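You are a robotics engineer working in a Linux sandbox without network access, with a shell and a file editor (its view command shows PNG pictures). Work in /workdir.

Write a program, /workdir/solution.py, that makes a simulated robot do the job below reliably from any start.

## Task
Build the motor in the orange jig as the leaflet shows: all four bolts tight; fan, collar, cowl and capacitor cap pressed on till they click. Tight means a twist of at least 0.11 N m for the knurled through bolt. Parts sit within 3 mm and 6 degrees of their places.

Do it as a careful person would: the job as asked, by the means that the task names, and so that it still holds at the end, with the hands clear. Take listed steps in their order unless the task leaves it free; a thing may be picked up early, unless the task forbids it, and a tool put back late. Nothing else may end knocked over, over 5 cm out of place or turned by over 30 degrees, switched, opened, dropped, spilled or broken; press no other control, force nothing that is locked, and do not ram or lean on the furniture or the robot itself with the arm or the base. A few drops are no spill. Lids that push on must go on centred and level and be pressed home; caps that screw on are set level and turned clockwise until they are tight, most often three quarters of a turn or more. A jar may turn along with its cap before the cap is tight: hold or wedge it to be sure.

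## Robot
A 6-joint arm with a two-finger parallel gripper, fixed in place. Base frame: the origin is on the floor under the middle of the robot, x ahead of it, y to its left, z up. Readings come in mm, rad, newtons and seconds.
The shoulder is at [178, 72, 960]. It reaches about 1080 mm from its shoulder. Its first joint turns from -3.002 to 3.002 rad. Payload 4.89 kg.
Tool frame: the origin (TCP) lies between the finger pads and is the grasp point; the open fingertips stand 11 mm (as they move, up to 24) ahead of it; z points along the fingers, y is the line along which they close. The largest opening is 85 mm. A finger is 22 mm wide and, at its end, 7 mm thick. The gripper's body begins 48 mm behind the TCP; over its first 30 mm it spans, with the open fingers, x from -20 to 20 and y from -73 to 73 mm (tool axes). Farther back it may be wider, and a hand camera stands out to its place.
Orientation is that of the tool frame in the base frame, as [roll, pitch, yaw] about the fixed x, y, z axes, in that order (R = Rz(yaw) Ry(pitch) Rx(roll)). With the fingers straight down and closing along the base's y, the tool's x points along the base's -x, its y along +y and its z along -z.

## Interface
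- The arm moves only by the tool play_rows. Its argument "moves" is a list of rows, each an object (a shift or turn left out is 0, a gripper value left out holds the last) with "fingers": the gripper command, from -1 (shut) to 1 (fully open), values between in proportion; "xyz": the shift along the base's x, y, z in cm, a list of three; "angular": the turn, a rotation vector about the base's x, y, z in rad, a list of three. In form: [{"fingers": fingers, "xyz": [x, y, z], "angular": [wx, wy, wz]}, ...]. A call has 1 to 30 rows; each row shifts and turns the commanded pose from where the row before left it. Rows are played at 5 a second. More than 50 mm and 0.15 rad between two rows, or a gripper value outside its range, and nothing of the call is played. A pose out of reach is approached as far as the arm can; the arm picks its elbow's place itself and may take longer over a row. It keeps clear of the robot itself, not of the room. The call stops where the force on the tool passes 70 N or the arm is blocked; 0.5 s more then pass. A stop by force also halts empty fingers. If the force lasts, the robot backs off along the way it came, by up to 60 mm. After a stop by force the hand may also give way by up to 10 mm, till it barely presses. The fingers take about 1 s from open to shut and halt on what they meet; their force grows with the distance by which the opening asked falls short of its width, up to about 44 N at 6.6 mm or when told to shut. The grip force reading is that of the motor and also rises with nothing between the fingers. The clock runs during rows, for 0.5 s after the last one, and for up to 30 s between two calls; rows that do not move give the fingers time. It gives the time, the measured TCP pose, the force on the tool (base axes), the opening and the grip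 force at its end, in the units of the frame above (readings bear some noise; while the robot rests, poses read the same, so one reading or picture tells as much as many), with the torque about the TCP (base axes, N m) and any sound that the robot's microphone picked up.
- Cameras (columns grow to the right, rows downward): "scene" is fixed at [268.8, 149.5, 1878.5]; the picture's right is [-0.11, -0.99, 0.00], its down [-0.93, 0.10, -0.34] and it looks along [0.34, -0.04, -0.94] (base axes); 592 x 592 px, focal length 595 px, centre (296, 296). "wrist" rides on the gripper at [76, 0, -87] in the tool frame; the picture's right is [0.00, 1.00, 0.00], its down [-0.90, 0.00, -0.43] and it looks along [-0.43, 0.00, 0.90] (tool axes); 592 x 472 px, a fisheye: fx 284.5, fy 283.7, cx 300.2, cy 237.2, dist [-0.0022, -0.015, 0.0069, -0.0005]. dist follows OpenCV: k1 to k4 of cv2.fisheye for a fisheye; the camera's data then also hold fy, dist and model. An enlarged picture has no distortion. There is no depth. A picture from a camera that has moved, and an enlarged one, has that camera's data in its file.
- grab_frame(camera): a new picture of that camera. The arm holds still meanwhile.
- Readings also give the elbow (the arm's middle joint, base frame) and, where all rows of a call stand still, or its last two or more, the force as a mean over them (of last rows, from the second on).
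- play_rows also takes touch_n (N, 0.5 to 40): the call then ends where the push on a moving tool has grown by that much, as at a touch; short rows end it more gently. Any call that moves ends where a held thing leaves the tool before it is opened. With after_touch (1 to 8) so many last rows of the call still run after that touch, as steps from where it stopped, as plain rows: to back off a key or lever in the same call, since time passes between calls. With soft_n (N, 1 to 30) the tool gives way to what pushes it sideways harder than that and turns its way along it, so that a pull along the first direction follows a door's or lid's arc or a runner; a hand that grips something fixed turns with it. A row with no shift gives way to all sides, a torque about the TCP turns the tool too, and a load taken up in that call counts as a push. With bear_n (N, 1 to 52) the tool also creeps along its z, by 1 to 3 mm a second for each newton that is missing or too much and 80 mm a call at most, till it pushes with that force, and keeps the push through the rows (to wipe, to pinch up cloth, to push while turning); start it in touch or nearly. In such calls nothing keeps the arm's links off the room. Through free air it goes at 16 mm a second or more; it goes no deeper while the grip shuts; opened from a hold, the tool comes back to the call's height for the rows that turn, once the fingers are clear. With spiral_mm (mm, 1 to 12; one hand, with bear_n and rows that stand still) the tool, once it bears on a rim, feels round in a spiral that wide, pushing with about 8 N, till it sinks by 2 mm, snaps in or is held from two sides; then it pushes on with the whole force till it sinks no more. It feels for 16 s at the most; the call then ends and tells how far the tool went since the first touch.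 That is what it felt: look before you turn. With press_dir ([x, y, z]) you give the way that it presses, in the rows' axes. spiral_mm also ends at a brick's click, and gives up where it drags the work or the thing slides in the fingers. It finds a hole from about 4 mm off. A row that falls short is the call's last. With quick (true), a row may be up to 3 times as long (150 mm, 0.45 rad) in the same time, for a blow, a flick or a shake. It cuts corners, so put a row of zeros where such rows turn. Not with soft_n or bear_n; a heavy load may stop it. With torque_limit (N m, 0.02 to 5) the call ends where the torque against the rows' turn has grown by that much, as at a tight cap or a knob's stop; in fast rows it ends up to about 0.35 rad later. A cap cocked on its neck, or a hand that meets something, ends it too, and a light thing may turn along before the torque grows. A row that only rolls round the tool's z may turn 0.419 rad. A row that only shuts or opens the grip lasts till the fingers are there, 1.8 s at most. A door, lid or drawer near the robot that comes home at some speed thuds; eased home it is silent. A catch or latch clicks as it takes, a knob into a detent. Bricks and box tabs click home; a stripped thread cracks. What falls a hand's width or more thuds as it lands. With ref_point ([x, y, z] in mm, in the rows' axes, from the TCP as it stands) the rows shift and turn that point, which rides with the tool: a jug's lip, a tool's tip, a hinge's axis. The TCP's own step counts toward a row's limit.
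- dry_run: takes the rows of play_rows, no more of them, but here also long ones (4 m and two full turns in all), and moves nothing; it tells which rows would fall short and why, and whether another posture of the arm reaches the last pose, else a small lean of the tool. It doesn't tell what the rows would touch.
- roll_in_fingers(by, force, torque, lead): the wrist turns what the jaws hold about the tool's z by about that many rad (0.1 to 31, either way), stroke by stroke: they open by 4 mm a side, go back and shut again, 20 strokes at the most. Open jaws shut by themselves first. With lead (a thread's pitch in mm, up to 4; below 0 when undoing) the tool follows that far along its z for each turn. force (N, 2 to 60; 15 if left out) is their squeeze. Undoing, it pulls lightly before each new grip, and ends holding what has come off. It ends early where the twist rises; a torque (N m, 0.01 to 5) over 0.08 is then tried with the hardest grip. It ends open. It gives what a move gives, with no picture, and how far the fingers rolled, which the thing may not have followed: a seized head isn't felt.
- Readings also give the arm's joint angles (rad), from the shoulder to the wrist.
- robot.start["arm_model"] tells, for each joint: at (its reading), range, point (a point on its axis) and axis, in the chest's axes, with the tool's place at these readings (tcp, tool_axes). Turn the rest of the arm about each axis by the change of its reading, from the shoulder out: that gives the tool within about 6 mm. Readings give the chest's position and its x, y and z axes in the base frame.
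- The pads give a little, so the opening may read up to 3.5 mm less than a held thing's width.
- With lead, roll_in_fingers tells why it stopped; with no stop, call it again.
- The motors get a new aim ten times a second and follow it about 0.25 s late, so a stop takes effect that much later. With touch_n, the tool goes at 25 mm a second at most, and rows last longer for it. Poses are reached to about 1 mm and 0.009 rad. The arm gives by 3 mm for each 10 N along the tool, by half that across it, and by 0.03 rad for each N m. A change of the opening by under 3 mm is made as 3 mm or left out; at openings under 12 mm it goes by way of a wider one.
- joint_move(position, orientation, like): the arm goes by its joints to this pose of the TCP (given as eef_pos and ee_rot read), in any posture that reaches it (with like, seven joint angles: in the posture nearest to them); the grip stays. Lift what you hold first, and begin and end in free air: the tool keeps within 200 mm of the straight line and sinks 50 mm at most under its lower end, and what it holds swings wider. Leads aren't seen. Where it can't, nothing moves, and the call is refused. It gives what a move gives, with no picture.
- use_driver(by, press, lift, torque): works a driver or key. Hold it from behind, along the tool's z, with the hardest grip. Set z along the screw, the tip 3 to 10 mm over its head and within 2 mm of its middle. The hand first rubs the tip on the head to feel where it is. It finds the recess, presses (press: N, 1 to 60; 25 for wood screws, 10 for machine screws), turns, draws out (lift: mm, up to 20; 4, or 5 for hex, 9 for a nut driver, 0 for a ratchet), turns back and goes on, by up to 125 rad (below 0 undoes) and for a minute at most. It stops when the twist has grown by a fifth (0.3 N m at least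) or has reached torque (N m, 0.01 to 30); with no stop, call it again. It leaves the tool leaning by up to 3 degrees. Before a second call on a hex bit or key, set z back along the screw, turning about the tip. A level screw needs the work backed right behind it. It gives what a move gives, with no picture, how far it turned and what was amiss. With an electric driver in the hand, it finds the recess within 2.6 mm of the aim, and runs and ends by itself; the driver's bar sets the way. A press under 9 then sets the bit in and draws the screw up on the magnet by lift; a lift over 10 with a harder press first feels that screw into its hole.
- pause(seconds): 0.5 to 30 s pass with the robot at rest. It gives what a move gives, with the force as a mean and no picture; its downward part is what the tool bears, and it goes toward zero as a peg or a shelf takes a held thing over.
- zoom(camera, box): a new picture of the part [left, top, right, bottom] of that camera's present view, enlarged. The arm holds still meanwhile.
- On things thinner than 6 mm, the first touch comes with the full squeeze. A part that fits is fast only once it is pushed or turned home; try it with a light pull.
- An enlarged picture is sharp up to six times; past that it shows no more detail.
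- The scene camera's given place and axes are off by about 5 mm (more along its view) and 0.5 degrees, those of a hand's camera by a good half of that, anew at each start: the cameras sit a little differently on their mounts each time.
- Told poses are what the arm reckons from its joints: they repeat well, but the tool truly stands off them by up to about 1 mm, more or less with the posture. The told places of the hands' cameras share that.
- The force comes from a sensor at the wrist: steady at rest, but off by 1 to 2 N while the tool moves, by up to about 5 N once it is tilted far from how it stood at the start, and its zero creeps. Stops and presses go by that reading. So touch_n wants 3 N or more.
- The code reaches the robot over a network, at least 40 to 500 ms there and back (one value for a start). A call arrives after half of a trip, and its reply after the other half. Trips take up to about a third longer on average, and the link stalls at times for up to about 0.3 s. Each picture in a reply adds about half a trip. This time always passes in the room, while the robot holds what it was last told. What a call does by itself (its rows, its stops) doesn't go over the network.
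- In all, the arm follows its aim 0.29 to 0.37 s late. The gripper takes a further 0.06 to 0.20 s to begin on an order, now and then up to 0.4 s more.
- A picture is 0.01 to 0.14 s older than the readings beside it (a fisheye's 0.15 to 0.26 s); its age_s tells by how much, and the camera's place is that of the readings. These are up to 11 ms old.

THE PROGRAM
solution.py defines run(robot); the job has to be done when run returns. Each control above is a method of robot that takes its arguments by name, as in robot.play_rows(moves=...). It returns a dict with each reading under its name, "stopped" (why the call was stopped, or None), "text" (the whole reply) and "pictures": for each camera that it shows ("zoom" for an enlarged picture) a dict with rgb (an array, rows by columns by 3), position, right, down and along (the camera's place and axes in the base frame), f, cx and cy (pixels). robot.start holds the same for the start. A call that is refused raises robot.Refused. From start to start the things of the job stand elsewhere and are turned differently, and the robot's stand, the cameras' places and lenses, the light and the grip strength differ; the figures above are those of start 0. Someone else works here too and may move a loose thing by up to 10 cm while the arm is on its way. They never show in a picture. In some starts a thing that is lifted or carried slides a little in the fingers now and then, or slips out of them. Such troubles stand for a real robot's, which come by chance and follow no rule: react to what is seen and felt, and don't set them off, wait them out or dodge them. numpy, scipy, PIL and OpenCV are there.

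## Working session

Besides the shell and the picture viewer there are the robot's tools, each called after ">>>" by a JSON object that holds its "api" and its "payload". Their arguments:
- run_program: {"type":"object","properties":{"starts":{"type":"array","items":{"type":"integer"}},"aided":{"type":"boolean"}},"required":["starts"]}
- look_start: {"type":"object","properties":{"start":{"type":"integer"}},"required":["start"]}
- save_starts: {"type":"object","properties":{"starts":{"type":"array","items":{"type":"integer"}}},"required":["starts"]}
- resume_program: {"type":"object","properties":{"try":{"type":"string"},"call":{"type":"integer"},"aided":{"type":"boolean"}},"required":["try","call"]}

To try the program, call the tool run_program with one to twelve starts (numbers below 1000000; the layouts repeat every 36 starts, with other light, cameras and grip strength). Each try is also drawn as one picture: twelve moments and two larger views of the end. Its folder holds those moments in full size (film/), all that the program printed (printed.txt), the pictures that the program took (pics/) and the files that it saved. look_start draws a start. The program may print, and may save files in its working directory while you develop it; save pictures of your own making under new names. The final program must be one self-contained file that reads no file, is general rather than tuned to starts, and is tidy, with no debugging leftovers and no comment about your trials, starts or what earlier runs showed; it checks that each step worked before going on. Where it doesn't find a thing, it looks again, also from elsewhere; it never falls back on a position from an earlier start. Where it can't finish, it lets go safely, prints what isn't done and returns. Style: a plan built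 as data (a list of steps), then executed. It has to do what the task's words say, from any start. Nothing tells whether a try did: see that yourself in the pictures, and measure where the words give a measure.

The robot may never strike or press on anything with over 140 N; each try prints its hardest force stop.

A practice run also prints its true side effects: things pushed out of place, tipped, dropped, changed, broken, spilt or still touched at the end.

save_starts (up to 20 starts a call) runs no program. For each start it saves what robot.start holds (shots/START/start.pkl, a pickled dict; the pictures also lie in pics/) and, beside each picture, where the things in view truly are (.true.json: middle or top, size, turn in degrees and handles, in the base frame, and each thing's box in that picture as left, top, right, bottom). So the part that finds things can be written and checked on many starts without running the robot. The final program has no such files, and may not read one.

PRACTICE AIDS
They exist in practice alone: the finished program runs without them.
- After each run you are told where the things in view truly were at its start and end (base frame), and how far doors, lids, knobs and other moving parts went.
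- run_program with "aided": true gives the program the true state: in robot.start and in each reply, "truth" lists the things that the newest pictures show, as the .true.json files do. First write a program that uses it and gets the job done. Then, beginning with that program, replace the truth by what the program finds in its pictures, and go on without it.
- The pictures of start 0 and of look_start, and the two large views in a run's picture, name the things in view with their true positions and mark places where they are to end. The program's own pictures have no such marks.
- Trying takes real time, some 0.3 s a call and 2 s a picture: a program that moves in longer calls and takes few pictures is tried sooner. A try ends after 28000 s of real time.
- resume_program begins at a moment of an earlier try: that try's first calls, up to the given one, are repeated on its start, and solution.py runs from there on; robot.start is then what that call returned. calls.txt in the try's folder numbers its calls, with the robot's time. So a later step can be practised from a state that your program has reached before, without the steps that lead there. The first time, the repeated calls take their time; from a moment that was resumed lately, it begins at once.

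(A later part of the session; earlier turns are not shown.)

```bash
cd /workdir && cat rv.py devrun.py | head -150; ls runs/051_start363 | head; for s in 363 365 374 381; do echo "=== $s"; grep -v -E "hold|lowered|locate" runs/051_start$s/log.txt | tail -22 | cut -c1-190; done
```

```text
"""runview(run_dir, call) -> View with the calibrated camera; loadjob(run_dir, step)"""
import json,re,os
from devrun import *
def loadjob(run,step):
    job=pickle.load(open(f'/workdir/runs/{run}/j/{step}.pkl','rb'))[0]
    for t in job.bench.things if job.bench else []: t.__dict__.setdefault('turned',0.); t.__dict__.setdefault('in_vain',[])
    return job
def runview(run,call,screens=()):
    d=f'/workdir/runs/{run}'
    zooms=[int(l.split()[0]) for l in open(d+'/calls.txt') if 'zoom' in l]
    f=sorted(glob.glob(d+'/pics/*_zoom.json'),key=lambda p:int(os.path.basename(p).split('_')[0]))[zooms.index(call)]
    pic=json.load(open(f)); pic['rgb']=cv2.imread(f[:-4]+'png')[:,:,::-1].copy()
    pos=None
    for l in open(d+'/log.txt'):
        m=re.match(r'\s+#(\d+) \d+s .*?\[\s*(\S+)\s+(\S+)\s+(\S+)\s*\] F .* w (\S+)',l)
        if m and int(m.group(1))<call: pos=[float(m.group(k)) for k in (2,3,4)]; w=float(m.group(5))
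    j0=loadjob(run,'jig'); j1=loadjob(run,'parts')
    tool=pose(pos,told_pose(pic)[:3,:3]@j0.eye.mount[:3,:3].T)
    return View(pic,tool@j1.eye.mount,[(tool,finger_solids(w)),*screens])
"""dev harness: counts calls, keeps overlays, logs"""
import os,pickle,time,sys,builtins,traceback
from dev import *
import i_job
cv2.setNumThreads(1)
def log(*a):
    with open('log.txt','a') as f: builtins.print(*[np.round(x,2) if isinstance(x,(float,np.floating)) else x for x in a],file=f)
class Counted:
    def __init__(self,robot,n=0): self.r=robot; self.n=n; self.start=robot.start; self.truth=[]
    def __getattr__(self,name):
        f=getattr(self.r,name)
        if not callable(f) or isinstance(f,type): return f
        def call(**k):
            self.n+=1; out=f(**k)
            if out.get('truth'):
                self.truth=out['truth']; watch(self,out['truth'])
            if name not in('zoom','grab_frame'):
                odd={a:b for a,b in out.items() if a not in ('pictures','text','truth','clock','eef_pos','ee_rot','wrist_torque','grasp_force','joint angles','elbow','chest position','chest axes','stopped','wrist_force','width','mean force') and 'allow' not in a}
                log('      #%d %.0fs %s %s'%(self.n,out['clock'],name[:5],{a:b for a,b in k.items() if a!='moves'} or ''),np.round(out['eef_pos'],1),'F',out['wrist_force'],'w',out['width'],odd or '',(out['stopped'] or '')[:70])
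            return out
        return call
def true_error(truth,thing,at):
    mid=apply(at,[11.5*(thing.kind=='stator'),0,thing.shape.height/2])
    c=[t for t in truth if NAMES.get(t['name'])==thing.kind]
    if not c: return ''
    t=min(c,key=lambda t:np.linalg.norm(mid-t['centre']))
    return 'ERR %s tilt %s'%((mid-t['centre']).round(1),t.get('tilt'))
def seen(self,what,view,thing,at,share):
    n=self.arm.robot.n
    log(f'   #{n} {what} {thing.kind}: moved',at[:3,3]-thing.at[:3,3],np.degrees(turn_vector(at[:3,:3]@thing.at[:3,:3].T)).round(1),'share %.2f'%share,'at',(at[:3,3]-self.bench.table*UP).round(1),true_error(self.arm.robot.truth,thing,at) if what!='hold-loose' else '')
    if what!='hold-loose' and (what!='scan' or share>.45): cv2.imwrite(f'o_{n:03d}_{what}_{thing.kind.replace(" ","_")}_{id(view)%97}.jpg',draw(view,thing.shape,at),[1,88])
    if what in('hold','locate','size') and share<.62:
        os.makedirs('v',exist_ok=True)
        pickle.dump((cv2.imencode('.png',view.rgb)[1],view.f,view.centre,view.camera,view.screens,thing.kind,thing.at,at,self.arm.tool),open(f'v/{n:03d}_{what}.pkl','wb'))
def loadview(path):
    png,f,c,cam,scr,kind,at0,at,tool=pickle.load(open(path,'rb'))
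    return View(dict(rgb=cv2.imdecode(png,1),f=f,cx=c[0]+.5,cy=c[1]+.5),cam,scr),kind,at0,at,tool
Hands.seen=seen
Hands.note=lambda self,*a: log('  ',*a)
T0=time.time()
def print_step(job,step):
    log(f'== {step.name} at call {job.arm.robot.n}, clock {job.arm.reply["clock"]}, real {time.time()-T0:.0f}, cpu {time.process_time():.0f}')
    NOW.update(job=job,step=step)
    r,tr=job.arm.robot,job.troubles; job.arm.robot=job.troubles=None
    os.makedirs('j',exist_ok=True); pickle.dump((job,r.n),open(f'j/{step.name.replace(" ","_")}.pkl','wb')); job.arm.robot,job.troubles=r,tr
i_job.print_step=print_step
def both(*a):
    log('!!',*a); builtins.print(*a)
    if sys.exc_info()[1] is not None and not isinstance(sys.exc_info()[1],Trouble): log(traceback.format_exc()); log('!! CRASH caught')
i_job.print=both
LAST={}; NOW={}
def watch(robot,truth):
    for t in truth:
        if t['name'] in('ball bearing','knurled through bolt'): continue
        c=np.array(t['centre'],float); old=LAST.get(t['name'])
        job=NOW.get('job'); step=NOW.get('step')
        if old is not None and np.linalg.norm(c-old[0])>4 and job and job.hands and NAMES.get(t['name'])!=step.kind and not(job.hands.held and job.hands.held.kind==NAMES.get(t['name'])):
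            log('   ** moved',t['name'],old[0],'(call %d) ->'%old[1],c,'call',robot.n)
        LAST[t['name']]=c,robot.n
import json,re
m=re.search(r'start(\d+)',os.getcwd())
CONF=json.load(open('/workdir/faults.json')).get(m.group(1),{}) if m and os.path.exists('/workdir/faults.json') else {}
_travel,_play,_rise=Hands.travel,Arm.play,Hands.rise
def drop_at(self,share):
    def play(arm,rows,**o):
        Arm.play=_play; k=max(1,int(share*len(rows)))
        if share>1:
            xy=np.cumsum([r['xyz'][:2] for r in rows],0)*10; k=1+int(np.argmax(np.linalg.norm(xy-xy[-1],axis=1)<share+12))
        some=[dict(r) for r in rows[:k+(2 if share<=1 else 0)]]
        some[k-1]['fingers']=finger_command(min(self.gripped+14,85)); arm.loaded=False
        arm.play(some); arm.set_opening(0); arm.loaded=True
        log('   ** dropped on purpose at',(arm.tool@self.in_hand)[:3,3]-self.bench.table*UP)
        raise Dropped('a part slipped out of the fingers')
    Arm.play=play
def due(self):
    step=NOW.get('step'); todo=CONF.get('drop',{}).get(step.name,[]) if step else []
    return todo if self.held and self.held.kind==step.kind else []
def travel(self,goal,opening=None):
    far=np.linalg.norm((goal[:3,3]-self.arm.place)[:2])
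    if due(self) and 0<due(self)[0]<=1: drop_at(self,due(self).pop(0))
    elif due(self) and 1<due(self)[0]<far-30 and np.linalg.norm((goal[:2,3]-self.bench.frame[:2,3]))<90: drop_at(self,due(self).pop(0))
    _travel(self,goal,opening)
def rise(self,by):
    if due(self) and due(self)[0]<0: drop_at(self,-due(self).pop(0))
    _rise(self,by)
Hands.travel,Hands.rise=travel,rise
if CONF.get('drop'): i_job.TRIES=CONF.get('tries',8)
_choose=Hands.choose_grasp
def choose(self,thing,seats,release,others=None,suits=lambda g:True):
    if thing.lying and thing.kind in CONF.get('endwise',[]):
        if release!=1.0: return None,None
        got=_choose(self,thing,seats,release,others,lambda g:g.pitch==QUARTER)
        if got[0] and len(seats)>1: CONF['endwise'].remove(thing.kind)
        return got
    return _choose(self,thing,seats,release,others,suits)
Hands.choose_grasp=choose
def run(robot):
    i_job.PLAN[:]=[s for s in i_job.PLAN if not any(re.search(p,s.name) for p in CONF.get('skip',[]))]
    if CONF.get('until'): i_job.PLAN[:]=i_job.PLAN[:[s.name for s in i_job.PLAN].index(CONF['until'])+1]
    try: i_job.run(Counted(robot))
    except Exception as e:
        log(traceback.format_exc()); log('!! CRASH',repr(e)); builtins.print('CRASH',repr(e)[:100])
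calls.txt
film
film.png
j
log.txt
o_019_scan_rack_73.jpg
o_027_scan_fan_77.jpg
o_031_scan_bearing_49.jpg
o_033_scan_sleeve_49.jpg
o_034_scan_cap_63.jpg
=== 363
   #1320 scan bolt: moved [-1.87  1.32  0.02] [-0.1 -0.   0. ] share 0.11 at [-42.5 766.    0. ] ERR [-573.6  231.1  -41.5] tilt 0
      #1321 3596s play_  [127.6 523.3 880.9] F [0.2, 0.2, 0.4] w 85.3  
      #1323 3599s play_  [128.4 526.1 880.5] F [0.2, 0.1, -0.1] w 85.3  
      #1325 3604s play_  [124.  524.5 880.7] F [0.7, -0.1, -0.1] w 85.3  
   #1326 size bolt: moved [114.19 129.86 -43.05] [ 31.5  30.4 174.4] share 0.11 at [210.2 627.    2.4] ERR [-354.1   59.5  -82.7] tilt 0
   #1326 size bolt: moved [114.19 129.86 -43.05] [ 31.5  30.4 174.4] share 0.11 at [210.2 627.    2.4] ERR [-354.1   59.5  -82.7] tilt 0
   #1326 size bolt: moved [114.19 129.86 -43.05] [ 31.5  30.4 174.4] share 0.11 at [210.2 627.    2.4] ERR [-354.1   59.5  -82.7] tilt 0
      #1327 3629s play_  [ 371.6  521.1 1039.6] F [0.2, 0.0, -0.4] w 85.3  
   #1329 scan bolt: moved [ 1.19 -1.55 -0.  ] [ 0.  -0.   0.3] share 0.15 at [213.  374.3   2.4] ERR [-314.5  -13.6  -35.7] tilt 31
   #1330 scan bolt: moved [0.49 0.59 0.  ] [-0.   0.   0.2] share 0.45 at [332.3 253.9   2.4] ERR [-197.  -132.   -35.7] tilt 31
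   #1331 scan bolt: moved [ 2.89 -2.75  0.  ] [0.  0.  0.1] share 0.22 at [293.1 422.9   2.4] ERR [-274.1  -82.9  -82.7] tilt 0
      #1332 3639s play_  [ 562.   329.9 1039.4] F [0.0, 0.3, -0.2] w 85.3  
   #1334 scan bolt: moved [0.88 0.08 0.  ] [-0.   0.  -0.2] share 0.23 at [331.6 239.8   2.4] ERR [-196.5 -147.4  -35.7] tilt 31
   #1335 scan bolt: moved [0.38 3.19 0.  ] [ 0.  -0.  -0.2] share 0.14 at [606.1 483.7   2.4] ERR [ 24.5  22.5 -35.7] tilt 31
   #1336 scan bolt: moved [24.4  -0.85 51.44] [22.1 17.7 -9.2] share 0.29 at [647.3  91.2  53.9] ERR [-147.4 -276.9  -15.5] tilt 0
      #1337 3650s play_  [ 751.3  140.9 1039.3] F [0.4, -0.1, -0.6] w 85.3  
   #1339 scan bolt: moved [ 0.91  0.14 -0.  ] [-0.  -0.  -0.4] share 0.10 at [316.7 389.4   2.4] ERR [-208.8  -58.3  -35.7] tilt 31
   #1340 scan bolt: moved [-0.36  2.97  0.  ] [ 0. -0.  0.] share 0.19 at [853.5 -54.8   2.4] ERR [  -7.5 -392.   -44.7] tilt 0
      #1341 3656s play_  [ 720.5 -154.  1220.2] F [-0.9, -1.8, -0.4] w 85.3  
!! bolt 3: not to be seen: bolt
      #1343 3659s play_  [ 697.7 -149.1 1249.9] F [-0.3, -2.5, -1.0] w 85.3  
!! Not done: bolt 3, bolt 4
=== 365
   #1300 scan bolt: moved [-2.3   2.44  0.  ] [-0.   0.   0.3] share 0.36 at [166.5 483.3   2.4] ERR [-286.1  -41.5  -82.2] tilt 0
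      #1301 3499s play_  [ 565.4  396.  1041.6] F [-0.2, 0.6, 0.6] w 85.2  
   #1303 scan bolt: moved [ 0.21 -0.05 -0.  ] [ 0.  -0.  -0.4] share 0.16 at [568.  411.5   2.4] ERR [ -0.9  -0.9 -40.2] tilt 0
   #1304 scan bolt: moved [ 2.01 -2.99 -0.  ] [-0.   0.   0.1] share 0.08 at [712.  179.5   2.4] ERR [  75.5 -296.5  -40.2] tilt 0
   #1305 scan bolt: moved [ 0.85 -0.52 -0.  ] [-0.  -0.  -0.1] share 0.28 at [207.3 578.1   2.4] ERR [-247.6  -17.1  -82.2] tilt 0
      #1306 3507s play_  [ 752.3  208.2 1041.2] F [-0.5, -0.1, 1.5] w 85.2  
   #1308 scan bolt: moved [ 12.58 -31.75  -3.77] [-20.3  -5.8  -3.2] share 0.29 at [584.8 500.3  -1.3] ERR [ -3.8  13.9 -27.4] tilt 0
   #1309 scan bolt: moved [ 3.69 -5.89  2.91] [ 3.  -5.  -1.1] share 0.32 at [858.3  20.5   5.4] ERR [ 216.4 -447.6  -42. ] tilt 0
      #1310 3517s play_  [ 852.8  309.4 1054.5] F [-0.3, -0.7, 0.9] w 85.2  
      #1312 3520s play_  [ 713.4  508.  1041.6] F [0.5, -0.6, 1.4] w 85.2  
      #1314 3525s play_  [ 532.1  697.5 1042.2] F [-0.1, 0.3, 0.6] w 85.2  
   #1316 scan bolt: moved [-164.97   35.65   40.3 ] [ 22.9  -9.6 177.9] share 0.26 at [ 484.2 1040.4   42.7] ERR [ -3.7 420.8 -54.7] tilt 0
   #1317 scan bolt: moved [-2.5   8.37  3.75] [  9.7  -2.3 -25.2] share 0.66 at [ 150.3 1020.1    6.2] ERR [-340.3  436.3  -72. ] tilt 0
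      #1318 3536s play_  [185.5 957.1 899. ] F [-0.1, -0.8, 1.3] w 85.2  
      #1320 3539s play_  [262.2 935.9 915.8] F [-0.5, -0.8, 1.1] w 85.2  
      #1322 3543s play_  [102.9 951.2 914.9] F [-0.7, -1.9, 0.8] w 85.2  
   #1323 size bolt: moved [-2.33  5.54  3.98] [-12.    4.8  16.1] share 0.41 at [ 148.  1025.6   10.2] ERR [-349.9  453.3  -76.9] tilt 0
   #1323 size bolt: moved [-2.33  5.54  3.98] [-12.    4.8  16.1] share 0.41 at [ 148.  1025.6   10.2] ERR [-349.9  453.3  -76.9] tilt 0
   #1323 size bolt: moved [-2.33  5.54  3.98] [-12.    4.8  16.1] share 0.41 at [ 148.  1025.6   10.2] ERR [-349.9  453.3  -76.9] tilt 0
!! bolt 4: there is no room to take the bolt
      #1324 3566s play_  [102.9 951.1 945. ] F [-0.9, -1.0, 0.6] w 85.2  
!! Not done: bolt 4
=== 374
      #1265 2844s play_  [ 374.   662.9 1044.9] F [-0.9, -0.1, 0.4] w 85.2  
   #1267 scan bolt: moved [-2.03  2.79  0.  ] [0.  0.  0.2] share 0.01 at [  7.3 849.2   2.4] ERR [-554.7  212.7  -39. ] tilt 20
   #1268 scan bolt: moved [-1.95  2.6   0.  ] [0.  0.  0.1] share 0.08 at [175.6 680.3   2.4] ERR [-451.6  109.6  -39. ] tilt 20
   #1269 scan bolt: moved [-2.71  2.29 -0.  ] [-0.  -0.   0.4] share -0.01 at [ 78.3 777.3   2.4] ERR [-483.8  140.8  -39. ] tilt 20
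      #1270 2850s play_  [ 564.9  470.6 1043.7] F [-1.2, 0.1, 0.7] w 85.2  
   #1272 scan bolt: moved [2.47 0.16 0.  ] [0.  0.  0.3] share -0.05 at [201.7 658.3   2.4] ERR [-362.7   19.9  -39. ] tilt 20
   #1273 scan bolt: moved [ 0.27 -0.4   0.  ] [-0.   0.  -0.1] share 0.13 at [524.4 550.5   2.4] ERR [-27.2 -27.7 -39. ] tilt 20
      #1274 2856s play_  [ 752.1  283.9 1044.4] F [-1.4, -0.4, 0.9] w 85.2  
   #1276 scan bolt: moved [ 0.9  -0.67  0.  ] [-0.  -0.  -0.2] share -0.07 at [520.2 334.7   2.4] ERR [-108.3 -237.5  -39. ] tilt 20
   #1277 scan bolt: moved [-13.7    9.91  33.98] [-24.7  13.5 -12.1] share 0.36 at [734.3  -7.2  36.4] ERR [ -51.1 -448.8  -33. ] tilt 0
   #1278 scan bolt: moved [-0.91  4.3  18.29] [-7.3 -5.3 -2. ] share 0.49 at [799.   58.8  20.7] ERR [ -50.1 -381.8  -33.9] tilt 0
      #1279 2870s play_  [760.7  89.3 875.6] F [-1.3, -0.3, 1.2] w 85.2  
      #1281 2873s play_  [765.7  85.5 875.9] F [-1.3, 0.0, 0.1] w 85.2  
      #1283 2878s play_  [760.5  91.9 875.5] F [-0.3, -0.3, 1.5] w 85.2  
   #1284 size bolt: moved [-11.84 -17.09 -18.28] [  7.9   4.4 -12.7] share 0.13 at [787.2  41.7   2.4] ERR [ -54.2 -392.1  -45. ] tilt 0
   #1284 size bolt: moved [-11.84 -17.09 -18.28] [  7.9   4.4 -12.7] share 0.13 at [787.2  41.7   2.4] ERR [ -54.2 -392.1  -45. ] tilt 0
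   #1284 size bolt: moved [-11.84 -17.09 -18.28] [  7.9   4.4 -12.7] share 0.13 at [787.2  41.7   2.4] ERR [ -54.2 -392.1  -45. ] tilt 0
      #1285 2905s play_  [ 748.6  -51.9 1221.8] F [-1.1, -0.5, 3.5] w 85.2  
      #1286 2906s play_  [ 748.5  -51.8 1221.7] F [-1.6, -1.0, 3.2] w 85.2  
!! bolt 1: not to be seen: bolt
      #1288 2908s play_  [ 724.5  -50.3 1252.4] F [-0.7, -0.7, 2.7] w 85.2  
!! Not done: bolt 1, bolt 2, bolt 3, bolt 4
=== 381
   #1289 scan bolt: moved [-0.53  0.49  0.  ] [-0.   0.   0.7] share 0.31 at [513.4 -49.    2.4] ERR [-63.2 324.2 -74.5] tilt 7
   #1290 scan bolt: moved [ 0.3  0.1 -0. ] [-0.   0.   0.1] share 0.39 at [526.1 -38.    2.4] ERR [-116.4  269.8  -74.5] tilt 7
   #1291 scan bolt: moved [-0.23 -1.98  0.  ] [ 0.  -0.   0.1] share 0.19 at [830.8 257.2   2.4] ERR [186.5 567.1 -74.5] tilt 7
      #1292 4038s play_  [ 589.9 -163.9 1045.1] F [-0.2, 0.5, -0.7] w 85.2  
   #1294 scan bolt: moved [-0.3   5.4   5.43] [-18.4  -9.4  -1.5] share 0.42 at [ 584.  -306.5    7.9] ERR [ -4.7  -5.4 -52.9] tilt 7
   #1295 scan bolt: moved [121.54 123.29  14.75] [ -3.1  -3.5 176. ] share 0.30 at [514.5 -48.9  17.2] ERR [-126.4  257.2  -62.2] tilt 7
   #1296 scan bolt: moved [3.4  1.88 0.  ] [ 0.  -0.  -0.6] share 0.24 at [778.  206.8   2.4] ERR [134.4 516.  -74.5] tilt 7
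      #1297 4054s play_  [ 399.1 -354.7 1044.4] F [0.1, 0.4, -0.1] w 85.2  
   #1299 scan bolt: moved [-0.38 -1.62 -0.  ] [ 0.   0.  -0.5] share 0.36 at [ 624.9 -280.6    2.4] ERR [ 61.1  44.  -74.5] tilt 7
   #1300 scan bolt: moved [-0.62 -0.08 -0.  ] [-0.   0.  -0.2] share 0.34 at [ 262.  -308.1    2.4] ERR [-267.8   93.1  -83.5] tilt 0
   #1301 scan bolt: moved [-6.64  3.35 -4.59] [-7.3 10.1  8.3] share 0.38 at [ 275.6 -284.9   -2.1] ERR [-178.7  262.1  -40.2] tilt 0
      #1302 4069s play_  [ 204.9 -538.  1044.6] F [0.4, 0.2, -0.5] w 85.2  
   #1304 scan bolt: moved [-4.42  0.2   0.  ] [0.  0.  0.5] share 0.24 at [  -9.9 -456.6    2.4] ERR [-408.6   99.1  -45.5] tilt 0
   #1305 scan bolt: moved [ 0.12 -0.74  0.  ] [ 0.  -0.  -0.3] share 0.24 at [ 461.2 -109.7    2.4] ERR [-133.7  225.9  -83.5] tilt 0
   #1306 scan bolt: moved [-1.27 -0.14 -0.  ] [-0.  0.  0.] share 0.28 at [ 328.1 -240.5    2.4] ERR [-266.7   95.   -83.5] tilt 0
      #1307 4084s play_  [ 381.5 -711.3 1044.7] F [-0.4, 0.2, -0.6] w 85.2  
   #1309 scan bolt: moved [ 31.25 -35.65  77.95] [29.5 23.8  2.7] share 0.42 at [  23.7 -477.1   80.4] ERR [-349.4   99.4    3.6] tilt 0
   #1310 scan bolt: moved [-2.17 -0.54  0.  ] [0. 0. 0.] share 0.18 at [ -42.2 -643.     2.4] ERR [-424.2    0.9  -45.5] tilt 0
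   #1311 scan bolt: moved [-1.93 -1.52  0.  ] [ 0.  -0.   0.9] share 0.36 at [ 150.6 -412.2    2.4] ERR [-281.9  154.8  -45.5] tilt 0
!! bolt 2: not to be seen: bolt
      #1312 4094s play_  [ 381.4 -711.5 1074.6] F [0.0, 0.3, -0.6] w 85.2  
!! Not done: bolt 2, bolt 3, bolt 4
```

```bash
cd /workdir && for s in 360 363 365 369 374 377 381 389 371 379 385 392; do echo "=== $s"; grep -E "^!!|\*\* dropped|   aside" runs/051_start$s/log.txt | cut -c1-110 | uniq -c | head -24; done; ls runs/051_start363/film
```

```text
=== 360
      1    ** dropped on purpose at [648.83 -17.56 103.83]
      1 !! bolt 1: a part slipped out of the fingers
      1    aside bolt -1.5 4.6
      1 !! bolt 1: the fingers missed the bolt
      1    aside bolt -1.95 4.6
      1    ** dropped on purpose at [711.95  59.2   90.12]
      1 !! bolt 2: a part slipped out of the fingers
      1    ** dropped on purpose at [589.16 -23.36  72.58]
      1 !! bolt 3: a part slipped out of the fingers
      1    ** dropped on purpose at [586.6   -7.78 127.19]
      1 !! bolt 4: a part slipped out of the fingers
      1    aside bolt 1.57 12.3
      1 !! The motor is built.
=== 363
      1 !! front shield: a part slipped out of the fingers
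      1 !! front bearing: a part slipped out of the fingers
      1    ** dropped on purpose at [627.08 433.38  62.55]
      1 !! bolt 1: a part slipped out of the fingers
      1    aside bolt 1.57 12.3
      1 !! bolt 1: the bolt is not where it was
      1 !! bolt 1: the bolt is not on its seat
      1    ** dropped on purpose at [624.73 544.74  48.86]
      1 !! bolt 2: a part slipped out of the fingers
      1    ** dropped on purpose at [533.41 436.09 133.79]
      1 !! bolt 3: a part slipped out of the fingers
      3 !! bolt 3: there is no room to take the bolt
      4 !! bolt 3: not to be seen: bolt
      1 !! Not done: bolt 3, bolt 4
=== 365
      1    ** dropped on purpose at [576.41 544.9  128.13]
      1 !! rotor: a part slipped out of the fingers
      1    ** dropped on purpose at [611.88 516.95 106.17]
      1 !! bolt 1: a part slipped out of the fingers
      1    aside bolt 1.57 12.3
      1 !! bolt 1: the bolt is not on its seat
      1    ** dropped on purpose at [592.1  614.12 110.94]
      1 !! bolt 2: a part slipped out of the fingers
      1    aside bolt 1.2 14.8
      1 !! bolt 2: the bolt does not sit right
      1    ** dropped on purpose at [595.42 457.62  25.34]
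      1 !! bolt 3: a part slipped out of the fingers
      1    ** dropped on purpose at [600.78 445.31  22.3 ]
      1 !! bolt 4: a part slipped out of the fingers
      2 !! bolt 4: not to be seen: bolt
      2 !! bolt 4: there is no room to take the bolt
      1 !! bolt 4: not to be seen: bolt
      1 !! bolt 4: the bolt is not where it was
      1 !! bolt 4: there is no room to take the bolt
      1 !! Not done: bolt 4
=== 369
      1    ** dropped on purpose at [ 453.41 -605.31  128.31]
      1 !! bolt 1: a part slipped out of the fingers
      1 !! bolt 1: the bolt is not on its seat
      1    ** dropped on purpose at [ 538.54 -555.7   134.08]
      1 !! bolt 2: a part slipped out of the fingers
      1 !! bolt 2: the bolt does not sit right
      1    ** dropped on purpose at [ 405.32 -568.41   94.85]
      1 !! bolt 3: a part slipped out of the fingers
      1    ** dropped on purpose at [ 338.73 -669.13   13.63]
      1 !! bolt 4: a part slipped out of the fingers
      1 !! The motor is built.
=== 374
      1    ** dropped on purpose at [636.8  541.    26.92]
      1 !! rotor upright in the rack: a part slipped out of the fingers
      1    aside rotor 1.5 9.6
      1    ** dropped on purpose at [590.85 610.52 133.85]
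      1 !! bolt 1: a part slipped out of the fingers
      1 !! bolt 1: there is no room to take the bolt
      6 !! bolt 1: not to be seen: bolt
      1 !! Not done: bolt 1, bolt 2, bolt 3, bolt 4
=== 377
      1 !! rear bearing: the bearing is not where it was
      1    ** dropped on purpose at [714.29 492.69  22.11]
      1 !! bolt 1: a part slipped out of the fingers
      1    aside bolt -1.95 4.6
      1    ** dropped on purpose at [683.85 616.24  74.76]
      1 !! bolt 2: a part slipped out of the fingers
      1    aside bolt 1.57 12.3
      1 !! bolt 2: the bolt does not sit right
      1    ** dropped on purpose at [555.17 558.79 134.59]
      1 !! bolt 3: a part slipped out of the fingers
      2 !! bolt 3: not to be seen: bolt
      1 !! bolt 3: the bolt is not where it was
      2 !! bolt 3: not to be seen: bolt
      1    ** dropped on purpose at [655.63 460.29  59.46]
      1 !! bolt 4: a part slipped out of the fingers
      1    aside bolt 1.5 4.6
      1 !! The motor is built.
=== 381
      1    ** dropped on purpose at [ 510.58 -405.89   84.4 ]
      1 !! bolt 1: a part slipped out of the fingers
      1 !! bolt 1: the bolt is not on its seat
      1    ** dropped on purpose at [ 610.07 -342.31  134.29]
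      1 !! bolt 2: a part slipped out of the fingers
      4 !! bolt 2: not to be seen: bolt
      1 !! bolt 2: the bolt is not where it was
      2 !! bolt 2: not to be seen: bolt
      1 !! Not done: bolt 2, bolt 3, bolt 4
=== 389
      1 !! front shield: a part slipped out of the fingers
      1    aside rotor 1.57 37
      1    ** dropped on purpose at [495.37 593.97 127.99]
      1 !! rotor: a part slipped out of the fingers
      7 !! rotor: not to be seen: rotor
      1 !! Not done: rotor, sleeve, rear bearing, washer, rear shield, bolt 1, bolt 2, bolt 3, bolt 4
=== 371
      1    ** dropped on purpose at [495.1  452.47  61.99]
      1 !! front bearing: a part slipped out of the fingers
      1    aside rotor 1.2 40.6
      1    ** dropped on purpose at [545.99 473.21 151.73]
      1 !! sleeve: a part slipped out of the fingers
      1    ** dropped on purpose at [484.55 410.04 180.1 ]
      1 !! washer: a part slipped out of the fingers
      7 !! washer: not to be seen: washer
      1 !! Not done: washer, rear shield, fan, collar, cowl, capacitor, capacitor cap, hands clear
=== 379
      1    ** dropped on purpose at [ 668.82 -157.9    55.61]
      1 !! front shield: a part slipped out of the fingers
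      1    ** dropped on purpose at [ 716.52 -152.16   74.79]
      1 !! stator: a part slipped out of the fingers
      7 !! stator: not to be seen: stator
      1 !! Not done: stator, rotor upright in the rack, rotor, sleeve, rear bearing, washer, rear shield, fan, collar,
=== 385
      1    ** dropped on purpose at [459.61 558.82  61.29]
      1 !! front bearing: a part slipped out of the fingers
      1 !! rotor upright in the rack: the rotor is not where it was
      1    ** dropped on purpose at [458.03 558.6  182.24]
      1 !! sleeve: a part slipped out of the fingers
      7 !! sleeve: not to be seen: sleeve
      1 !! Not done: sleeve, rear bearing, washer, rear shield, fan, collar, cowl, capacitor, capacitor cap, hands cle
=== 392
      1    ** dropped on purpose at [424.97 523.37  55.87]
      1 !! front shield: a part slipped out of the fingers
      1    ** dropped on purpose at [397.77 470.69 134.61]
      1 !! sleeve: a part slipped out of the fingers
      1    ** dropped on purpose at [412.73 410.65  91.43]
      1 !! washer: a part slipped out of the fingers
      1    ** dropped on purpose at [404.33 539.26 182.2 ]
      1 !! rear shield: a part slipped out of the fingers
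      7 !! rear shield: not to be seen: rear shield
      1 !! Not done: rear shield, fan, collar, cowl, capacitor, capacitor cap, hands clear
00_0s.png
01_77s.png
02_153s.png
03_316s.png
04_494s.png
05_876s.png
06_1101s.png
07_1609s.png
08_1989s.png
09_2729s.png
10_3189s.png
11_3659s.png
```

```bash
cd /workdir && cat /tmp/m1.py; for s in 379 392 363 374; do echo == $s; grep -n -A14 "dropped on purpose" runs/051_start$s/log.txt | tail -15 | cut -c1-170; done
```

```text
import glob,os,sys,cv2,numpy as np
run=sys.argv[1]; calls=[int(a) for a in sys.argv[2:]]
d=f'/workdir/runs/{run}'
zooms=[int(l.split()[0]) for l in open(d+'/calls.txt') if 'zoom' in l]
fs=sorted(glob.glob(d+'/pics/*_zoom.png'),key=lambda p:int(os.path.basename(p).split('_')[0]))
ims=[]
for c in calls:
    im=cv2.resize(cv2.imread(fs[zooms.index(c)]),(400,400),interpolation=cv2.INTER_AREA); cv2.putText(im,str(c),(4,18),0,0.6,(0,255,255),2); ims.append(im)
while len(ims)%4: ims.append(ims[0]*0)
cv2.imwrite('/tmp/m1.png',np.vstack([np.hstack(ims[i:i+4]) for i in range(0,len(ims),4)]))
== 379
149:   ** dropped on purpose at [ 716.52 -152.16   74.79]
150-!! stator: a part slipped out of the fingers
151-      #149 261s pause {'seconds': 1.0} [ 716.3 -152.2  861.4] F [1.0, -0.2, -0.2] w 0.0  
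152-      #150 263s play_  [ 716.3 -152.2  861.4] F [0.9, 0.1, -0.2] w 85.1  
153-      #151 266s play_  [ 715.8 -151.9  939.8] F [0.8, 0.4, -1.2] w 85.1  
154-      #152 269s play_  [ 681.4 -181.7  992.8] F [0.3, 0.3, -0.6] w 85.1  
155-   #153 locate stator: moved [-4.12  2.78 -0.17] [ 0.   0.  -0.1] share 0.17 at [ 666.7 -178.1   41.8] ERR [-205.3 -148.6   41.6] tilt 180
156-      #154 272s play_  [ 723.6 -152.7 1003.4] F [-0.1, 0.3, -0.2] w 85.1  
157-   #156 scan stator: moved [-0.35  0.02  0.17] [0.  0.  0.2] share 0.55 at [866.5 -47.5   0.3] ERR [2.6 1.7 0.1] tilt 180
158-   #157 scan stator: moved [-0.52  0.77 -0.06] [ 0.   0.  -0.1] share 0.37 at [ 908.1 -108.6    6. ] ERR [ 46.2 -62.    5.7] tilt 180
159-   #158 scan stator: moved [-0.7  -0.83  0.09] [0.  0.  0.2] share 0.34 at [ 905.5 -108.6    9.1] ERR [ 27.8 -57.7   8.9] tilt 180
160-      #159 290s play_  [ 721.6 -146.9 1003. ] F [0.3, -0.5, 0.0] w 85.1  
161-   #161 scan stator: moved [-3.86 -3.09  5.25] [ -0.1   0.  179.9] share 0.63 at [863.9 -49.5   5.4] ERR [-16.2 -16.6   5.2] tilt 180
162-   #162 scan stator: moved [ 0.58 -0.05  0.15] [ 0.  -0.1 -0.2] share 0.34 at [823.8 -78.8   0.1] ERR [-37.8 -32.8  -0.1] tilt 180
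163-   #163 scan stator: moved [ 0.35 -0.32  0.05] [-0.  -0.  -0.2] share 0.18 at [799.7 -42.6   0. ] ERR [-62.5  -7.6  -0.2] tilt 180
== 392
346:   ** dropped on purpose at [404.33 539.26 182.2 ]
347-!! rear shield: a part slipped out of the fingers
348-      #305 540s pause {'seconds': 1.0} [404.8 539.2 954.5] F [-0.9, 0.3, -0.2] w 0.0  
349-      #306 542s play_  [404.8 539.3 954.5] F [-0.8, 0.1, 0.0] w 48.7  
350-      #307 544s play_  [404.6 539.3 984.3] F [-0.6, -0.5, 0.1] w 48.7  
351-      #308 546s play_  [ 424.7  526.2 1035.2] F [-0.8, -0.1, 0.2] w 84.9  
352-   #309 locate rear shield: moved [-1.31 -3.45 -0.2 ] [-0.   0.   0.1] share 0.32 at [423.  520.8 109.8] ERR [  93.  -149.2  109.9] tilt 180
353-      #310 549s play_  [ 407.1  546.3 1004.5] F [-0.6, -0.5, -0.5] w 84.9  
354-   #313 scan rear shield: moved [ 0.72 -1.08 -5.33] [ 15.7 -16.1   0.4] share 0.68 at [424.4 524.  102.3] ERR [  94.4 -145.9  102.5] tilt 180
355-      #314 584s play_  [ 400.3  545.4 1004.5] F [0.3, -0.2, 0.3] w 84.9  
356-   #316 scan rear shield: moved [ 1.27 -2.58  2.4 ] [-1.1 -1.2  0.1] share 0.40 at [330.3 670.5  11.7] ERR [ 0.3  0.5 11.9] tilt 180
357-   #317 scan rear shield: moved [ -3.35   2.43 -30.02] [10.7 10.8 -0.3] share 0.60 at [424.6 523.4 100.1] ERR [  94.1 -146.1  100.2] tilt 180
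358-   #318 scan rear shield: moved [1.3  0.57 0.06] [0.  0.  0.1] share 0.16 at [328.3 678.5   0.1] ERR [-1.7  8.5  0.3] tilt 180
359-      #319 622s play_  [ 411.7  541.2 1004.6] F [-0.8, -0.4, 0.3] w 84.9  
360-   #321 scan rear shield: moved [ 1.07 -0.45 -6.09] [-0.1 -1.6  0.1] share 0.60 at [423.9 523.7  99.5] ERR [  94.3 -146.2   99.6] tilt 180
== 363
543:   ** dropped on purpose at [533.41 436.09 133.79]
544-!! bolt 3: a part slipped out of the fingers
545-      #442 853s pause {'seconds': 1.0} [533.3 435.7 980.4] F [0.1, 0.0, -0.1] w 0.0  
546-      #443 854s play_  [533.3 435.7 980.4] F [0.1, -0.1, 0.0] w 24.1  
547-      #444 856s play_  [ 533.4  435.8 1010.9] F [0.0, 0.3, -0.7] w 24.1  
548-      #445 859s play_  [540.3 440.2 999.2] F [-0.2, -0.1, 0.0] w 85.3  
549-   #447 scan bolt: moved [-64.56 -11.32  -0.47] [-5.2 35.1  3.4] share 0.38 at [805.2 487.6   8. ] ERR [-44.1 144.5 -13. ] tilt 0
550-   #448 scan bolt: moved [13.32 -7.68 11.07] [0.5 0.5 0.7] share 0.54 at [414.2 280.   13.5] ERR [-179.6 -105.2  -24.1] tilt 31
551-   #449 scan bolt: moved [ 5.89  0.67 -6.76] [ 0.5  0.2 -2.8] share 0.36 at [578.  488.   -4.3] ERR [ 15.9  22.5 -42.8] tilt 31
552-      #450 885s play_  [533.8 443.1 999.3] F [0.4, -0.1, 0.0] w 85.3  
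553-   #452 scan bolt: moved [-1.42  1.32  0.  ] [-0.  -0.  -0.2] share 0.56 at [357.2 292.9   2.4] ERR [-160.9 -141.4  -35.7] tilt 31
554-   #453 scan bolt: moved [1.55 1.35 0.  ] [0.  0.  0.1] share 0.35 at [719.5 653.3  49.4] ERR [175.9 134.  -35.7] tilt 0
555-   #454 scan bolt: moved [-1.1 -1.6  0. ] [0.  0.  1.2] share 0.35 at [719.8 653.6  54.4] ERR [173.8 131.9 -30.7] tilt 0
556-      #455 908s play_  [540.6 433.1 999.9] F [-0.6, -0.1, -0.1] w 85.3  
557-   #457 scan bolt: moved [ 1.27 -3.08 -0.  ] [ 0. -0.  1.] share 0.16 at [243.5 343.6   2.4] ERR [-282.   -46.7  -35.7] tilt 31
== 374
332:   ** dropped on purpose at [590.85 610.52 133.85]
333-!! bolt 1: a part slipped out of the fingers
334-      #267 489s pause {'seconds': 1.0} [590.6 610.7 979.6] F [-0.4, -1.0, -0.2] w 0.0  
335-      #268 490s play_  [590.6 610.7 979.6] F [-0.1, -0.9, -0.1] w 24.0  
336-      #269 492s play_  [ 590.4  611.1 1009. ] F [-0.2, -1.4, -0.6] w 24.0  
337-      #270 495s play_  [ 581.6  632.7 1001.7] F [-0.6, -0.7, 0.8] w 85.2  
338-   #271 locate bolt: moved [ 2.86 -4.79  0.05] [-0. -0.  0.] share 0.23 at [579.1 624.8  40.9] ERR [-13.   23.8  43. ] tilt 20
339-      #272 498s play_  [ 595.6  614.1 1003.9] F [-0.8, -0.6, 0.2] w 85.2  
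340-   #274 scan bolt: moved [-1.32 -1.33 -0.  ] [0.  0.  1.1] share 0.40 at [527.2 679.8  44.4] ERR [-34.3  43.8   3. ] tilt 20
341-   #275 scan bolt: moved [-11.16  -9.71  11.36] [ 9.4  8.  10.9] share 0.45 at [519.  673.5  53.8] ERR [-38.   42.5   2.4] tilt 20
342-   #276 scan bolt: moved [-10.02  -7.09 -34.91] [-0.5  0.6 -0.3] share 0.56 at [583.4 623.3  85.5] ERR [-41.3 -10.6  44.7] tilt 20
343-      #277 530s play_  [ 591.4  616.  1004.6] F [-0.4, 0.1, 0.1] w 85.2  
344-   #279 scan bolt: moved [ 1.97 13.26 16.88] [ 0.3 -0.7  7.8] share 0.47 at [461.2 382.2  19.3] ERR [-164.3 -186.6  -22.3] tilt 20
345-   #280 scan bolt: moved [-1.32 -1.72 -0.  ] [0.  0.  0.2] share 0.36 at [743.3 739.8  54.4] ERR [  3.6 185.7   7. ] tilt 0
346-   #281 scan bolt: moved [-1.38 -0.18 -0.  ] [ 0.  -0.  -1.3] share 0.19 at [457.6 284.1   2.4] ERR [-117.9 -273.5  -39. ] tilt 20
```

```bash
cd /workdir && awk '/== bolt 3 at/,/== bolt 4 at/' runs/051_start377/log.txt | grep -v -E "play_|scan bolt" | uniq | cut -c1-175 | tail -42; echo; tail -12 runs/051_start377/log.txt | cut -c1-170
```

```text
   #392 size bolt: moved [ 16.84 -21.63  -1.7 ] [ 0.1 -3.6 -1.4] share 0.36 at [613.9 595.5 115. ] ERR [-21.9 -41.2  22. ] tilt 0
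   #468 size bolt: moved [ 76.1   10.3  -45.27] [ -33.9    8.7 -114.7] share 0.00 at [737.9 496.4   2.4] ERR [ 48.3 -82.3 -82.8] tilt 0
   #494 size bolt: moved [-54.28  17.02 -24.91] [ 18.7 -12.9 -39.4] share 0.19 at [ 223.3 1029.7    2.4] ERR [-347.7  459.3  -82.8] tilt 0
!! bolt 3: not to be seen: bolt
   #523 locate bolt: moved [ 1.05 -4.89 -0.07] [-0.  0.  0.] share 0.14 at [555.7 554.5  40.7] ERR [-38.3  39.5 -34.9] tilt 84
   #544 size bolt: moved [  3.56   0.31 -14.17] [-1.3  1.6 -0.6] share 0.27 at [588.2 607.7 113.9] ERR [-47.  -30.   24.8] tilt 0
   #619 size bolt: moved [116.04 -24.   -36.62] [ -36.6   22.  -148.4] share 0.00 at [785.9 458.    2.4] ERR [ 91.9 -92.9 -82.8] tilt 0
   #645 size bolt: moved [12.14  5.93 -0.01] [-0.  0.  7.] share 0.17 at [ 227.9 1031.9    2.4] ERR [-341.4  459.8  -82.8] tilt 0
!! bolt 3: not to be seen: bolt
   #674 locate bolt: moved [ 0.89 -5.12 -0.05] [0. 0. 0.] share 0.14 at [555.6 554.3  40.7] ERR [-38.4  39.3 -34.9] tilt 84
   #690 size bolt: moved [ 23.33 -20.85  59.57] [29.6 34.3 15. ] share 0.38 at [567.1 533.9 132.8] ERR [  4.4   1.1 -18.8] tilt 84
   grasp bolt 1.2 0.0 14.8
   #692 locate bolt: moved [ 5.3  -7.01  0.  ] [0. 0. 0.] share 0.23 at [572.4 526.9 132.8] ERR [  9.7  -5.9 -18.8] tilt 84
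!! bolt 3: the bolt is not where it was
   #695 locate bolt: moved [ 1.14 -4.92  0.01] [-0. -0. -0.] share 0.19 at [555.8 554.5  40.8] ERR [-38.2  39.5 -34.8] tilt 84
   #806 size bolt: moved [ 49.62 130.59 -22.71] [ 17.4  20.8 153.6] share 0.16 at [ 310.9 1131.6    2.4] ERR [-317.8  488.7  -82.8] tilt 0
   #817 size bolt: moved [ 67.08 162.36 -43.59] [ 21.5  31.1 148. ] share 0.19 at [ 448.1 1266.4    2.4] ERR [-181.5  624.1  -82.8] tilt 0
!! bolt 3: not to be seen: bolt
   #840 locate bolt: moved [ 1.04 -5.03 -0.05] [0. 0. 0.] share 0.15 at [555.7 554.4  40.8] ERR [-38.3  39.4 -34.8] tilt 84
   #937 size bolt: moved [ 26.5   26.83 -36.08] [-22.3 -17.4  -0.7] share 0.00 at [695.1 511.5   2.4] ERR [ 83.4 -75.4 -82.8] tilt 0
   #962 size bolt: moved [-36.9   37.91 -20.32] [-10.3   7.1  21.7] share 0.18 at [ 305.  1126.     2.4] ERR [-327.2  485.8  -82.8] tilt 0
   #973 size bolt: moved [ 76.97 136.29 -28.39] [ 23.6  21.7 150. ] share 0.21 at [ 455.7 1267.     2.4] ERR [-179.2  629.2  -82.8] tilt 0
!! bolt 3: not to be seen: bolt
   #997 locate bolt: moved [ 1.07 -5.23 -0.01] [ 0.  0. -0.] share 0.21 at [555.7 554.2  40.8] ERR [-38.3  39.2 -34.8] tilt 84
   #1013 size bolt: moved [-0.78  3.18 -7.52] [0.7 0.7 0.3] share 0.53 at [627.  483.6 117. ] ERR [-0.5  0.6 -0.5] tilt 84
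   grasp bolt 0.6 0.0 14.8
   #1015 locate bolt: moved [-0.8  -0.74 -0.  ] [ 0.   0.  -0.2] share 0.68 at [626.2 482.9 117. ] ERR [-1.2 -0.1 -0.5] tilt 84
   #1017 locate bolt: moved [ 0.77  0.35 -0.  ] [0.  0.  0.2] share 0.66 at [627.  483.2 117. ] ERR [-0.5  0.2 -0.5] tilt 84
   #1021 hold-loose bolt: moved [1.16 0.35 3.07] [-0.3 -3.1  0.4] share 0.62 at [627.9 482.8 134.3] 
   #1021 hold-loose bolt: moved [ 1.29  2.07 -1.42] [1.2 0.5 1.6] share 0.63 at [628.1 484.6 129.8] 
   #1021 hold-loose bolt: moved [1.35 1.41 0.02] [ 0.3 -0.4  1.2] share 0.77 at [628.1 483.9 131.3] 
   #1021 hold-loose bolt: moved [2.02 1.98 0.15] [ 0.7 -1.3  1.8] share 0.47 at [628.8 484.5 131.4] 
   #1021 hold bolt: moved [1.35 1.41 0.02] [ 0.3 -0.4  1.2] share 0.77 at [628.1 483.9 131.3] ERR [-0.1  0.1 -0.4] tilt 84
   #1023 hold-loose bolt: moved [-11.66 -11.07   1.61] [-6.3  7.   1.1] share 0.41 at [543.9 548.7 134.5] 
   #1023 hold-loose bolt: moved [-0.68  1.32  0.03] [0.9 0.4 0.7] share 0.46 at [554.9 561.1 133. ] 
   #1023 hold-loose bolt: moved [-11.61 -11.04   1.51] [-6.5  7.1  1.2] share 0.44 at [544.  548.7 134.4] 
   #1023 hold-loose bolt: moved [0.31 0.45 0.01] [ 0.3 -0.2 -0. ] share 0.64 at [555.9 560.2 132.9] 
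   #1023 hold bolt: moved [0.11 0.2  0.  ] [ 0.1 -0.  -0. ] share 0.61 at [555.7 560.  132.9] ERR [-0.4  0.8  0.3] tilt 0
   #1023 mark rear shield: moved [-0.24 -1.3   0.16] [ 0.1 -0.  -1.1] share 0.84 at [601.1 558.8 110.2] ERR [0.1 0.7 0. ] tilt 0
   lowered 0.34 [-0.38  0.04] [-0.7  0.7  1.4]
   #1029 locate bolt: moved [-0.67 -0.07  0.27] [-0.  0. -0.] share 0.66 at [554.  559.4  41.1] ERR [ 0.   1.4 -0.5] tilt 0
== bolt 4 at call 1029, clock 2489.2, real 6006, cpu 1224

   #1080 hold-loose bolt: moved [2.02 2.1  0.12] [ 1.6 -1.   0.8] share 0.36 at [604.7 514.6 133.5] 
   #1080 hold bolt: moved [0.23 0.01 0.01] [ 0.1 -0.  -0.1] share 0.62 at [602.9 512.5 133.3] ERR [-1.1  0.5 -0.3] tilt 0
   #1080 mark rear shield: moved [-0.3  -1.43 -0.01] [ 0.1  0.1 -0.9] share 0.77 at [601.  558.6 110. ] ERR [ 0.   0.6 -0.2] tilt 0
      #1081 2614s play_  [583.8 502.9 960.3] F [-0.8, 1.6, 0.0] w 14.3  
      #1082 2615s play_  [584.8 503.6 960.1] F [-0.5, 1.3, 0.3] w 14.3  
      #1083 2617s play_  [584.3 503.1 959.9] F [-1.0, 1.1, 0.1] w 14.3  
      #1084 2623s play_ {'touch_n': 6} [584.6 503.1 882.6] F [-0.8, 1.2, 1.7] w 14.3 {'stopped in row 29': "the force on the tool changed by as much as was asked; the com
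   lowered 6.03 [ 0.52 -0.05] [-0.8  1.2  1.7]
      #1085 2624s play_  [584.6 503.1 882.6] F [-0.8, 1.1, 0.7] w 24.5  
      #1086 2626s play_  [541.9 481.4 929.5] F [-0.8, 0.9, -0.3] w 24.5  
   #1087 locate bolt: moved [-0.09 -1.    0.39] [ 0.  0. -0.] share 0.62 at [601.9 512.4  41.2] ERR [ 0.9  0.4 -0.4] tilt 0
!! The motor is built.
```

```bash
cd /workdir && for s in 365 381; do echo == $s; grep -n -A16 "dropped on purpose" runs/051_start$s/log.txt | tail -17 | grep -v play_ | cut -c1-150; done; python3 - <<'E'
import subprocess,cv2,numpy as np
ims=[]
for run,calls in (('051_start363',[446,451]),('051_start374',[273,276])):
    subprocess.run(['python3','/tmp/m1.py',run,*map(str,calls)]); ims.append(cv2.imread('/tmp/m1.png')[:,:800])
cv2.imwrite('/tmp/a.png',np.hstack(ims))
E
grep -E "size bolt|grasp bolt" runs/051_start363/log.txt | uniq | tail -22 | head -12 | cut -c1-150
```

```text
== 365
518:   ** dropped on purpose at [600.78 445.31  22.3 ]
519-!! bolt 4: a part slipped out of the fingers
520-      #395 892s pause {'seconds': 1.0} [600.9 445.7 869. ] F [-0.8, 0.0, 0.2] w 0.0  
524-   #400 scan bolt: moved [-2.76  0.26 -0.  ] [ 0.  -0.   2.1] share 0.61 at [689.1 726.2  11.4] ERR [ 99.6 123.5 -73.2] tilt 0
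525-   #401 scan bolt: moved [-1.05 -0.81 -0.  ] [-0. -0. -1.] share 0.28 at [731.5 458.8  11.4] ERR [100.7  48.4 -31.2] tilt 0
526-   #402 scan bolt: moved [-1.9  -2.43 -0.  ] [ 0.  -0.   0.7] share 0.46 at [799.3 762.7  54.4] ERR [204.7 161.7 -30.2] tilt 0
528-   #405 scan bolt: moved [-1.84  0.98 -0.  ] [-0.  -0.  -0.6] share 0.34 at [265.2 513.9   2.4] ERR [-187.9  -79.8  -82.2] tilt 0
529-   #406 scan bolt: moved [-0.74 -0.64  0.  ] [0.  0.  0.2] share 0.32 at [166.8 612.8   2.4] ERR [-285.9   19.5  -82.2] tilt 0
530-   #407 scan bolt: moved [-1.64  1.33  0.  ] [-0.   0.   0.3] share 0.02 at [202.3 459.1   2.4] ERR [-237.6  -85.4  -82.2] tilt 0
532-   #410 scan bolt: moved [-2.04 -2.32 -0.  ] [-0.  -0.   1.5] share 0.53 at [729.6 730.5  54.4] ERR [183.5 137.8 -30.2] tilt 0
533-   #411 scan bolt: moved [-8.44 23.28 -0.85] [7.2 7.  0.9] share 0.41 at [722.2  26.2   1.6] ERR [  98.5 -380.5  -33.2] tilt 0
534-   #412 scan bolt: moved [-0.56 -0.3   0.  ] [ 0.  -0.   0.2] share 0.39 at [716.2 714.5  11.4] ERR [111.5 119.1 -73.2] tilt 0
== 381
312:   ** dropped on purpose at [ 610.07 -342.31  134.29]
313-!! bolt 2: a part slipped out of the fingers
314-      #265 596s pause {'seconds': 1.0} [ 609.8 -341.5  979.9] F [-0.3, -0.5, -0.2] w 0.0  
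318-   #269 locate bolt: moved [ 1.65  3.64 -0.04] [ 0. -0.  0.] share 0.14 at [ 607.5 -314.5   40.8] ERR [-0.5 24.5  7.5] tilt 7
320-   #272 scan bolt: moved [-1.14 -1.97 -0.  ] [0.  0.  1.5] share 0.28 at [ 567.5 -321.6    2.4] ERR [  0.6  -4.3 -74.5] tilt 7
321-   #273 scan bolt: moved [ 4.68 -1.08 -5.67] [ 16.9 -19.4  17.7] share 0.43 at [ 802.5 -401.5    5.8] ERR [208.4 -23.7 -52.3] tilt 7
322-   #274 scan bolt: moved [-3.72  3.21 11.54] [-4.6  6.1  1. ] share 0.64 at [ 628.4 -591.1   66. ] ERR [ 106.1 -197.5  -26.1] tilt 0
324-   #277 scan bolt: moved [0.23 0.47 0.  ] [-0.   0.  -0.4] share 0.51 at [ 293.4 -269.5    2.4] ERR [-231.3  126.9  -83.5] tilt 0
325-   #278 scan bolt: moved [-17.97  20.56 -33.28] [10.9 35.1 10.6] share 0.39 at [ 836.8 -470.1    9.2] ERR [ 194.6 -121.6  -40.6] tilt 7
326-   #279 scan bolt: moved [ 0.33  0.09 -0.  ] [-0.   0.  -0.2] share 0.57 at [ 392.7 -169.9    2.4] ERR [-197.6  160.9  -83.5] tilt 0
328-   #282 scan bolt: moved [ 0.06 -0.94 -0.  ] [ 0.  -0.  -0.4] share 0.31 at [ 535.5 -394.2    2.4] ERR [ 22.  -19.5 -83.5] tilt 0
   #740 size bolt: moved [1.27 1.37 0.01] [-0.  -0.  13.9] share 0.08 at [468.8 242.8   2.5] ERR [-131.6 -150.   -35.7] tilt 31
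   #750 size bolt: moved [-98.37 106.32  -0.01] [ -0.    0.  174.2] share 0.10 at [208.4 506.6   2.4] ERR [-295.4  -66.1  -82.7] tilt 0
   #763 size bolt: moved [-2.92 -0.94 -0.  ] [ 0. -0. -1.] share 0.15 at [ 10.6 828.6   2.4] ERR [-553.1  260.7  -82.7] tilt 0
   #790 size bolt: moved [ 116.65 -116.36    3.63] [  -4.1    2.  -158.4] share 0.06 at [523.4 190.1   2.4] ERR [ -77.8 -204.1  -35.7] tilt 31
   #802 size bolt: moved [-29.47  -2.79 -23.89] [ 14.8  14.3 -11.2] share 0.14 at [361.5 349.9   2.4] ERR [-236.8  -40.1  -35.7] tilt 31
   #817 size bolt: moved [-17.12   3.29 -36.01] [ 17.9 -21.2  -1.3] share 0.08 at [ 78.6 495.5   2.4] ERR [-418.9   -7.2  -82.7] tilt 0
   #913 size bolt: moved [ 1.53 -3.9  -0.01] [ 0.   0.  10.5] share 0.08 at [468.  237.3   2.4] ERR [-130.8 -153.4  -35.7] tilt 31
   #951 size bolt: moved [  77.41 -103.75   -8.71] [ -83.    84.5 -116.8] share 0.18 at [492.5 210.6   0.2] ERR [ -69.5 -208.4    5.7] tilt 31
   #963 size bolt: moved [-96.33 105.41   6.37] [-35.6  36.6 165.5] share 0.26 at [272.2 430.5   0.1] ERR [-267.7  -19.5  -14.1] tilt 31
   #973 size bolt: moved [-39.44  12.71 -28.02] [ 16.7 -18.  -24.8] share 0.25 at [ 258.6 1068.6    2.4] ERR [-239.2  566.1  -82.7] tilt 0
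   #984 size bolt: moved [-18.05  -3.71 -46.66] [ 16.5 -23.   -0.1] share 0.11 at [ 80.4 492.6   2.4] ERR [-417.3  -10.   -82.7] tilt 0
   #1003 size bolt: moved [ 79.46   6.55 -26.03] [ 2.2  1.6 42. ] share 0.05 at [666.7   9.2   2.4] ERR [-180.7 -288.6  -44.7] tilt 0
```

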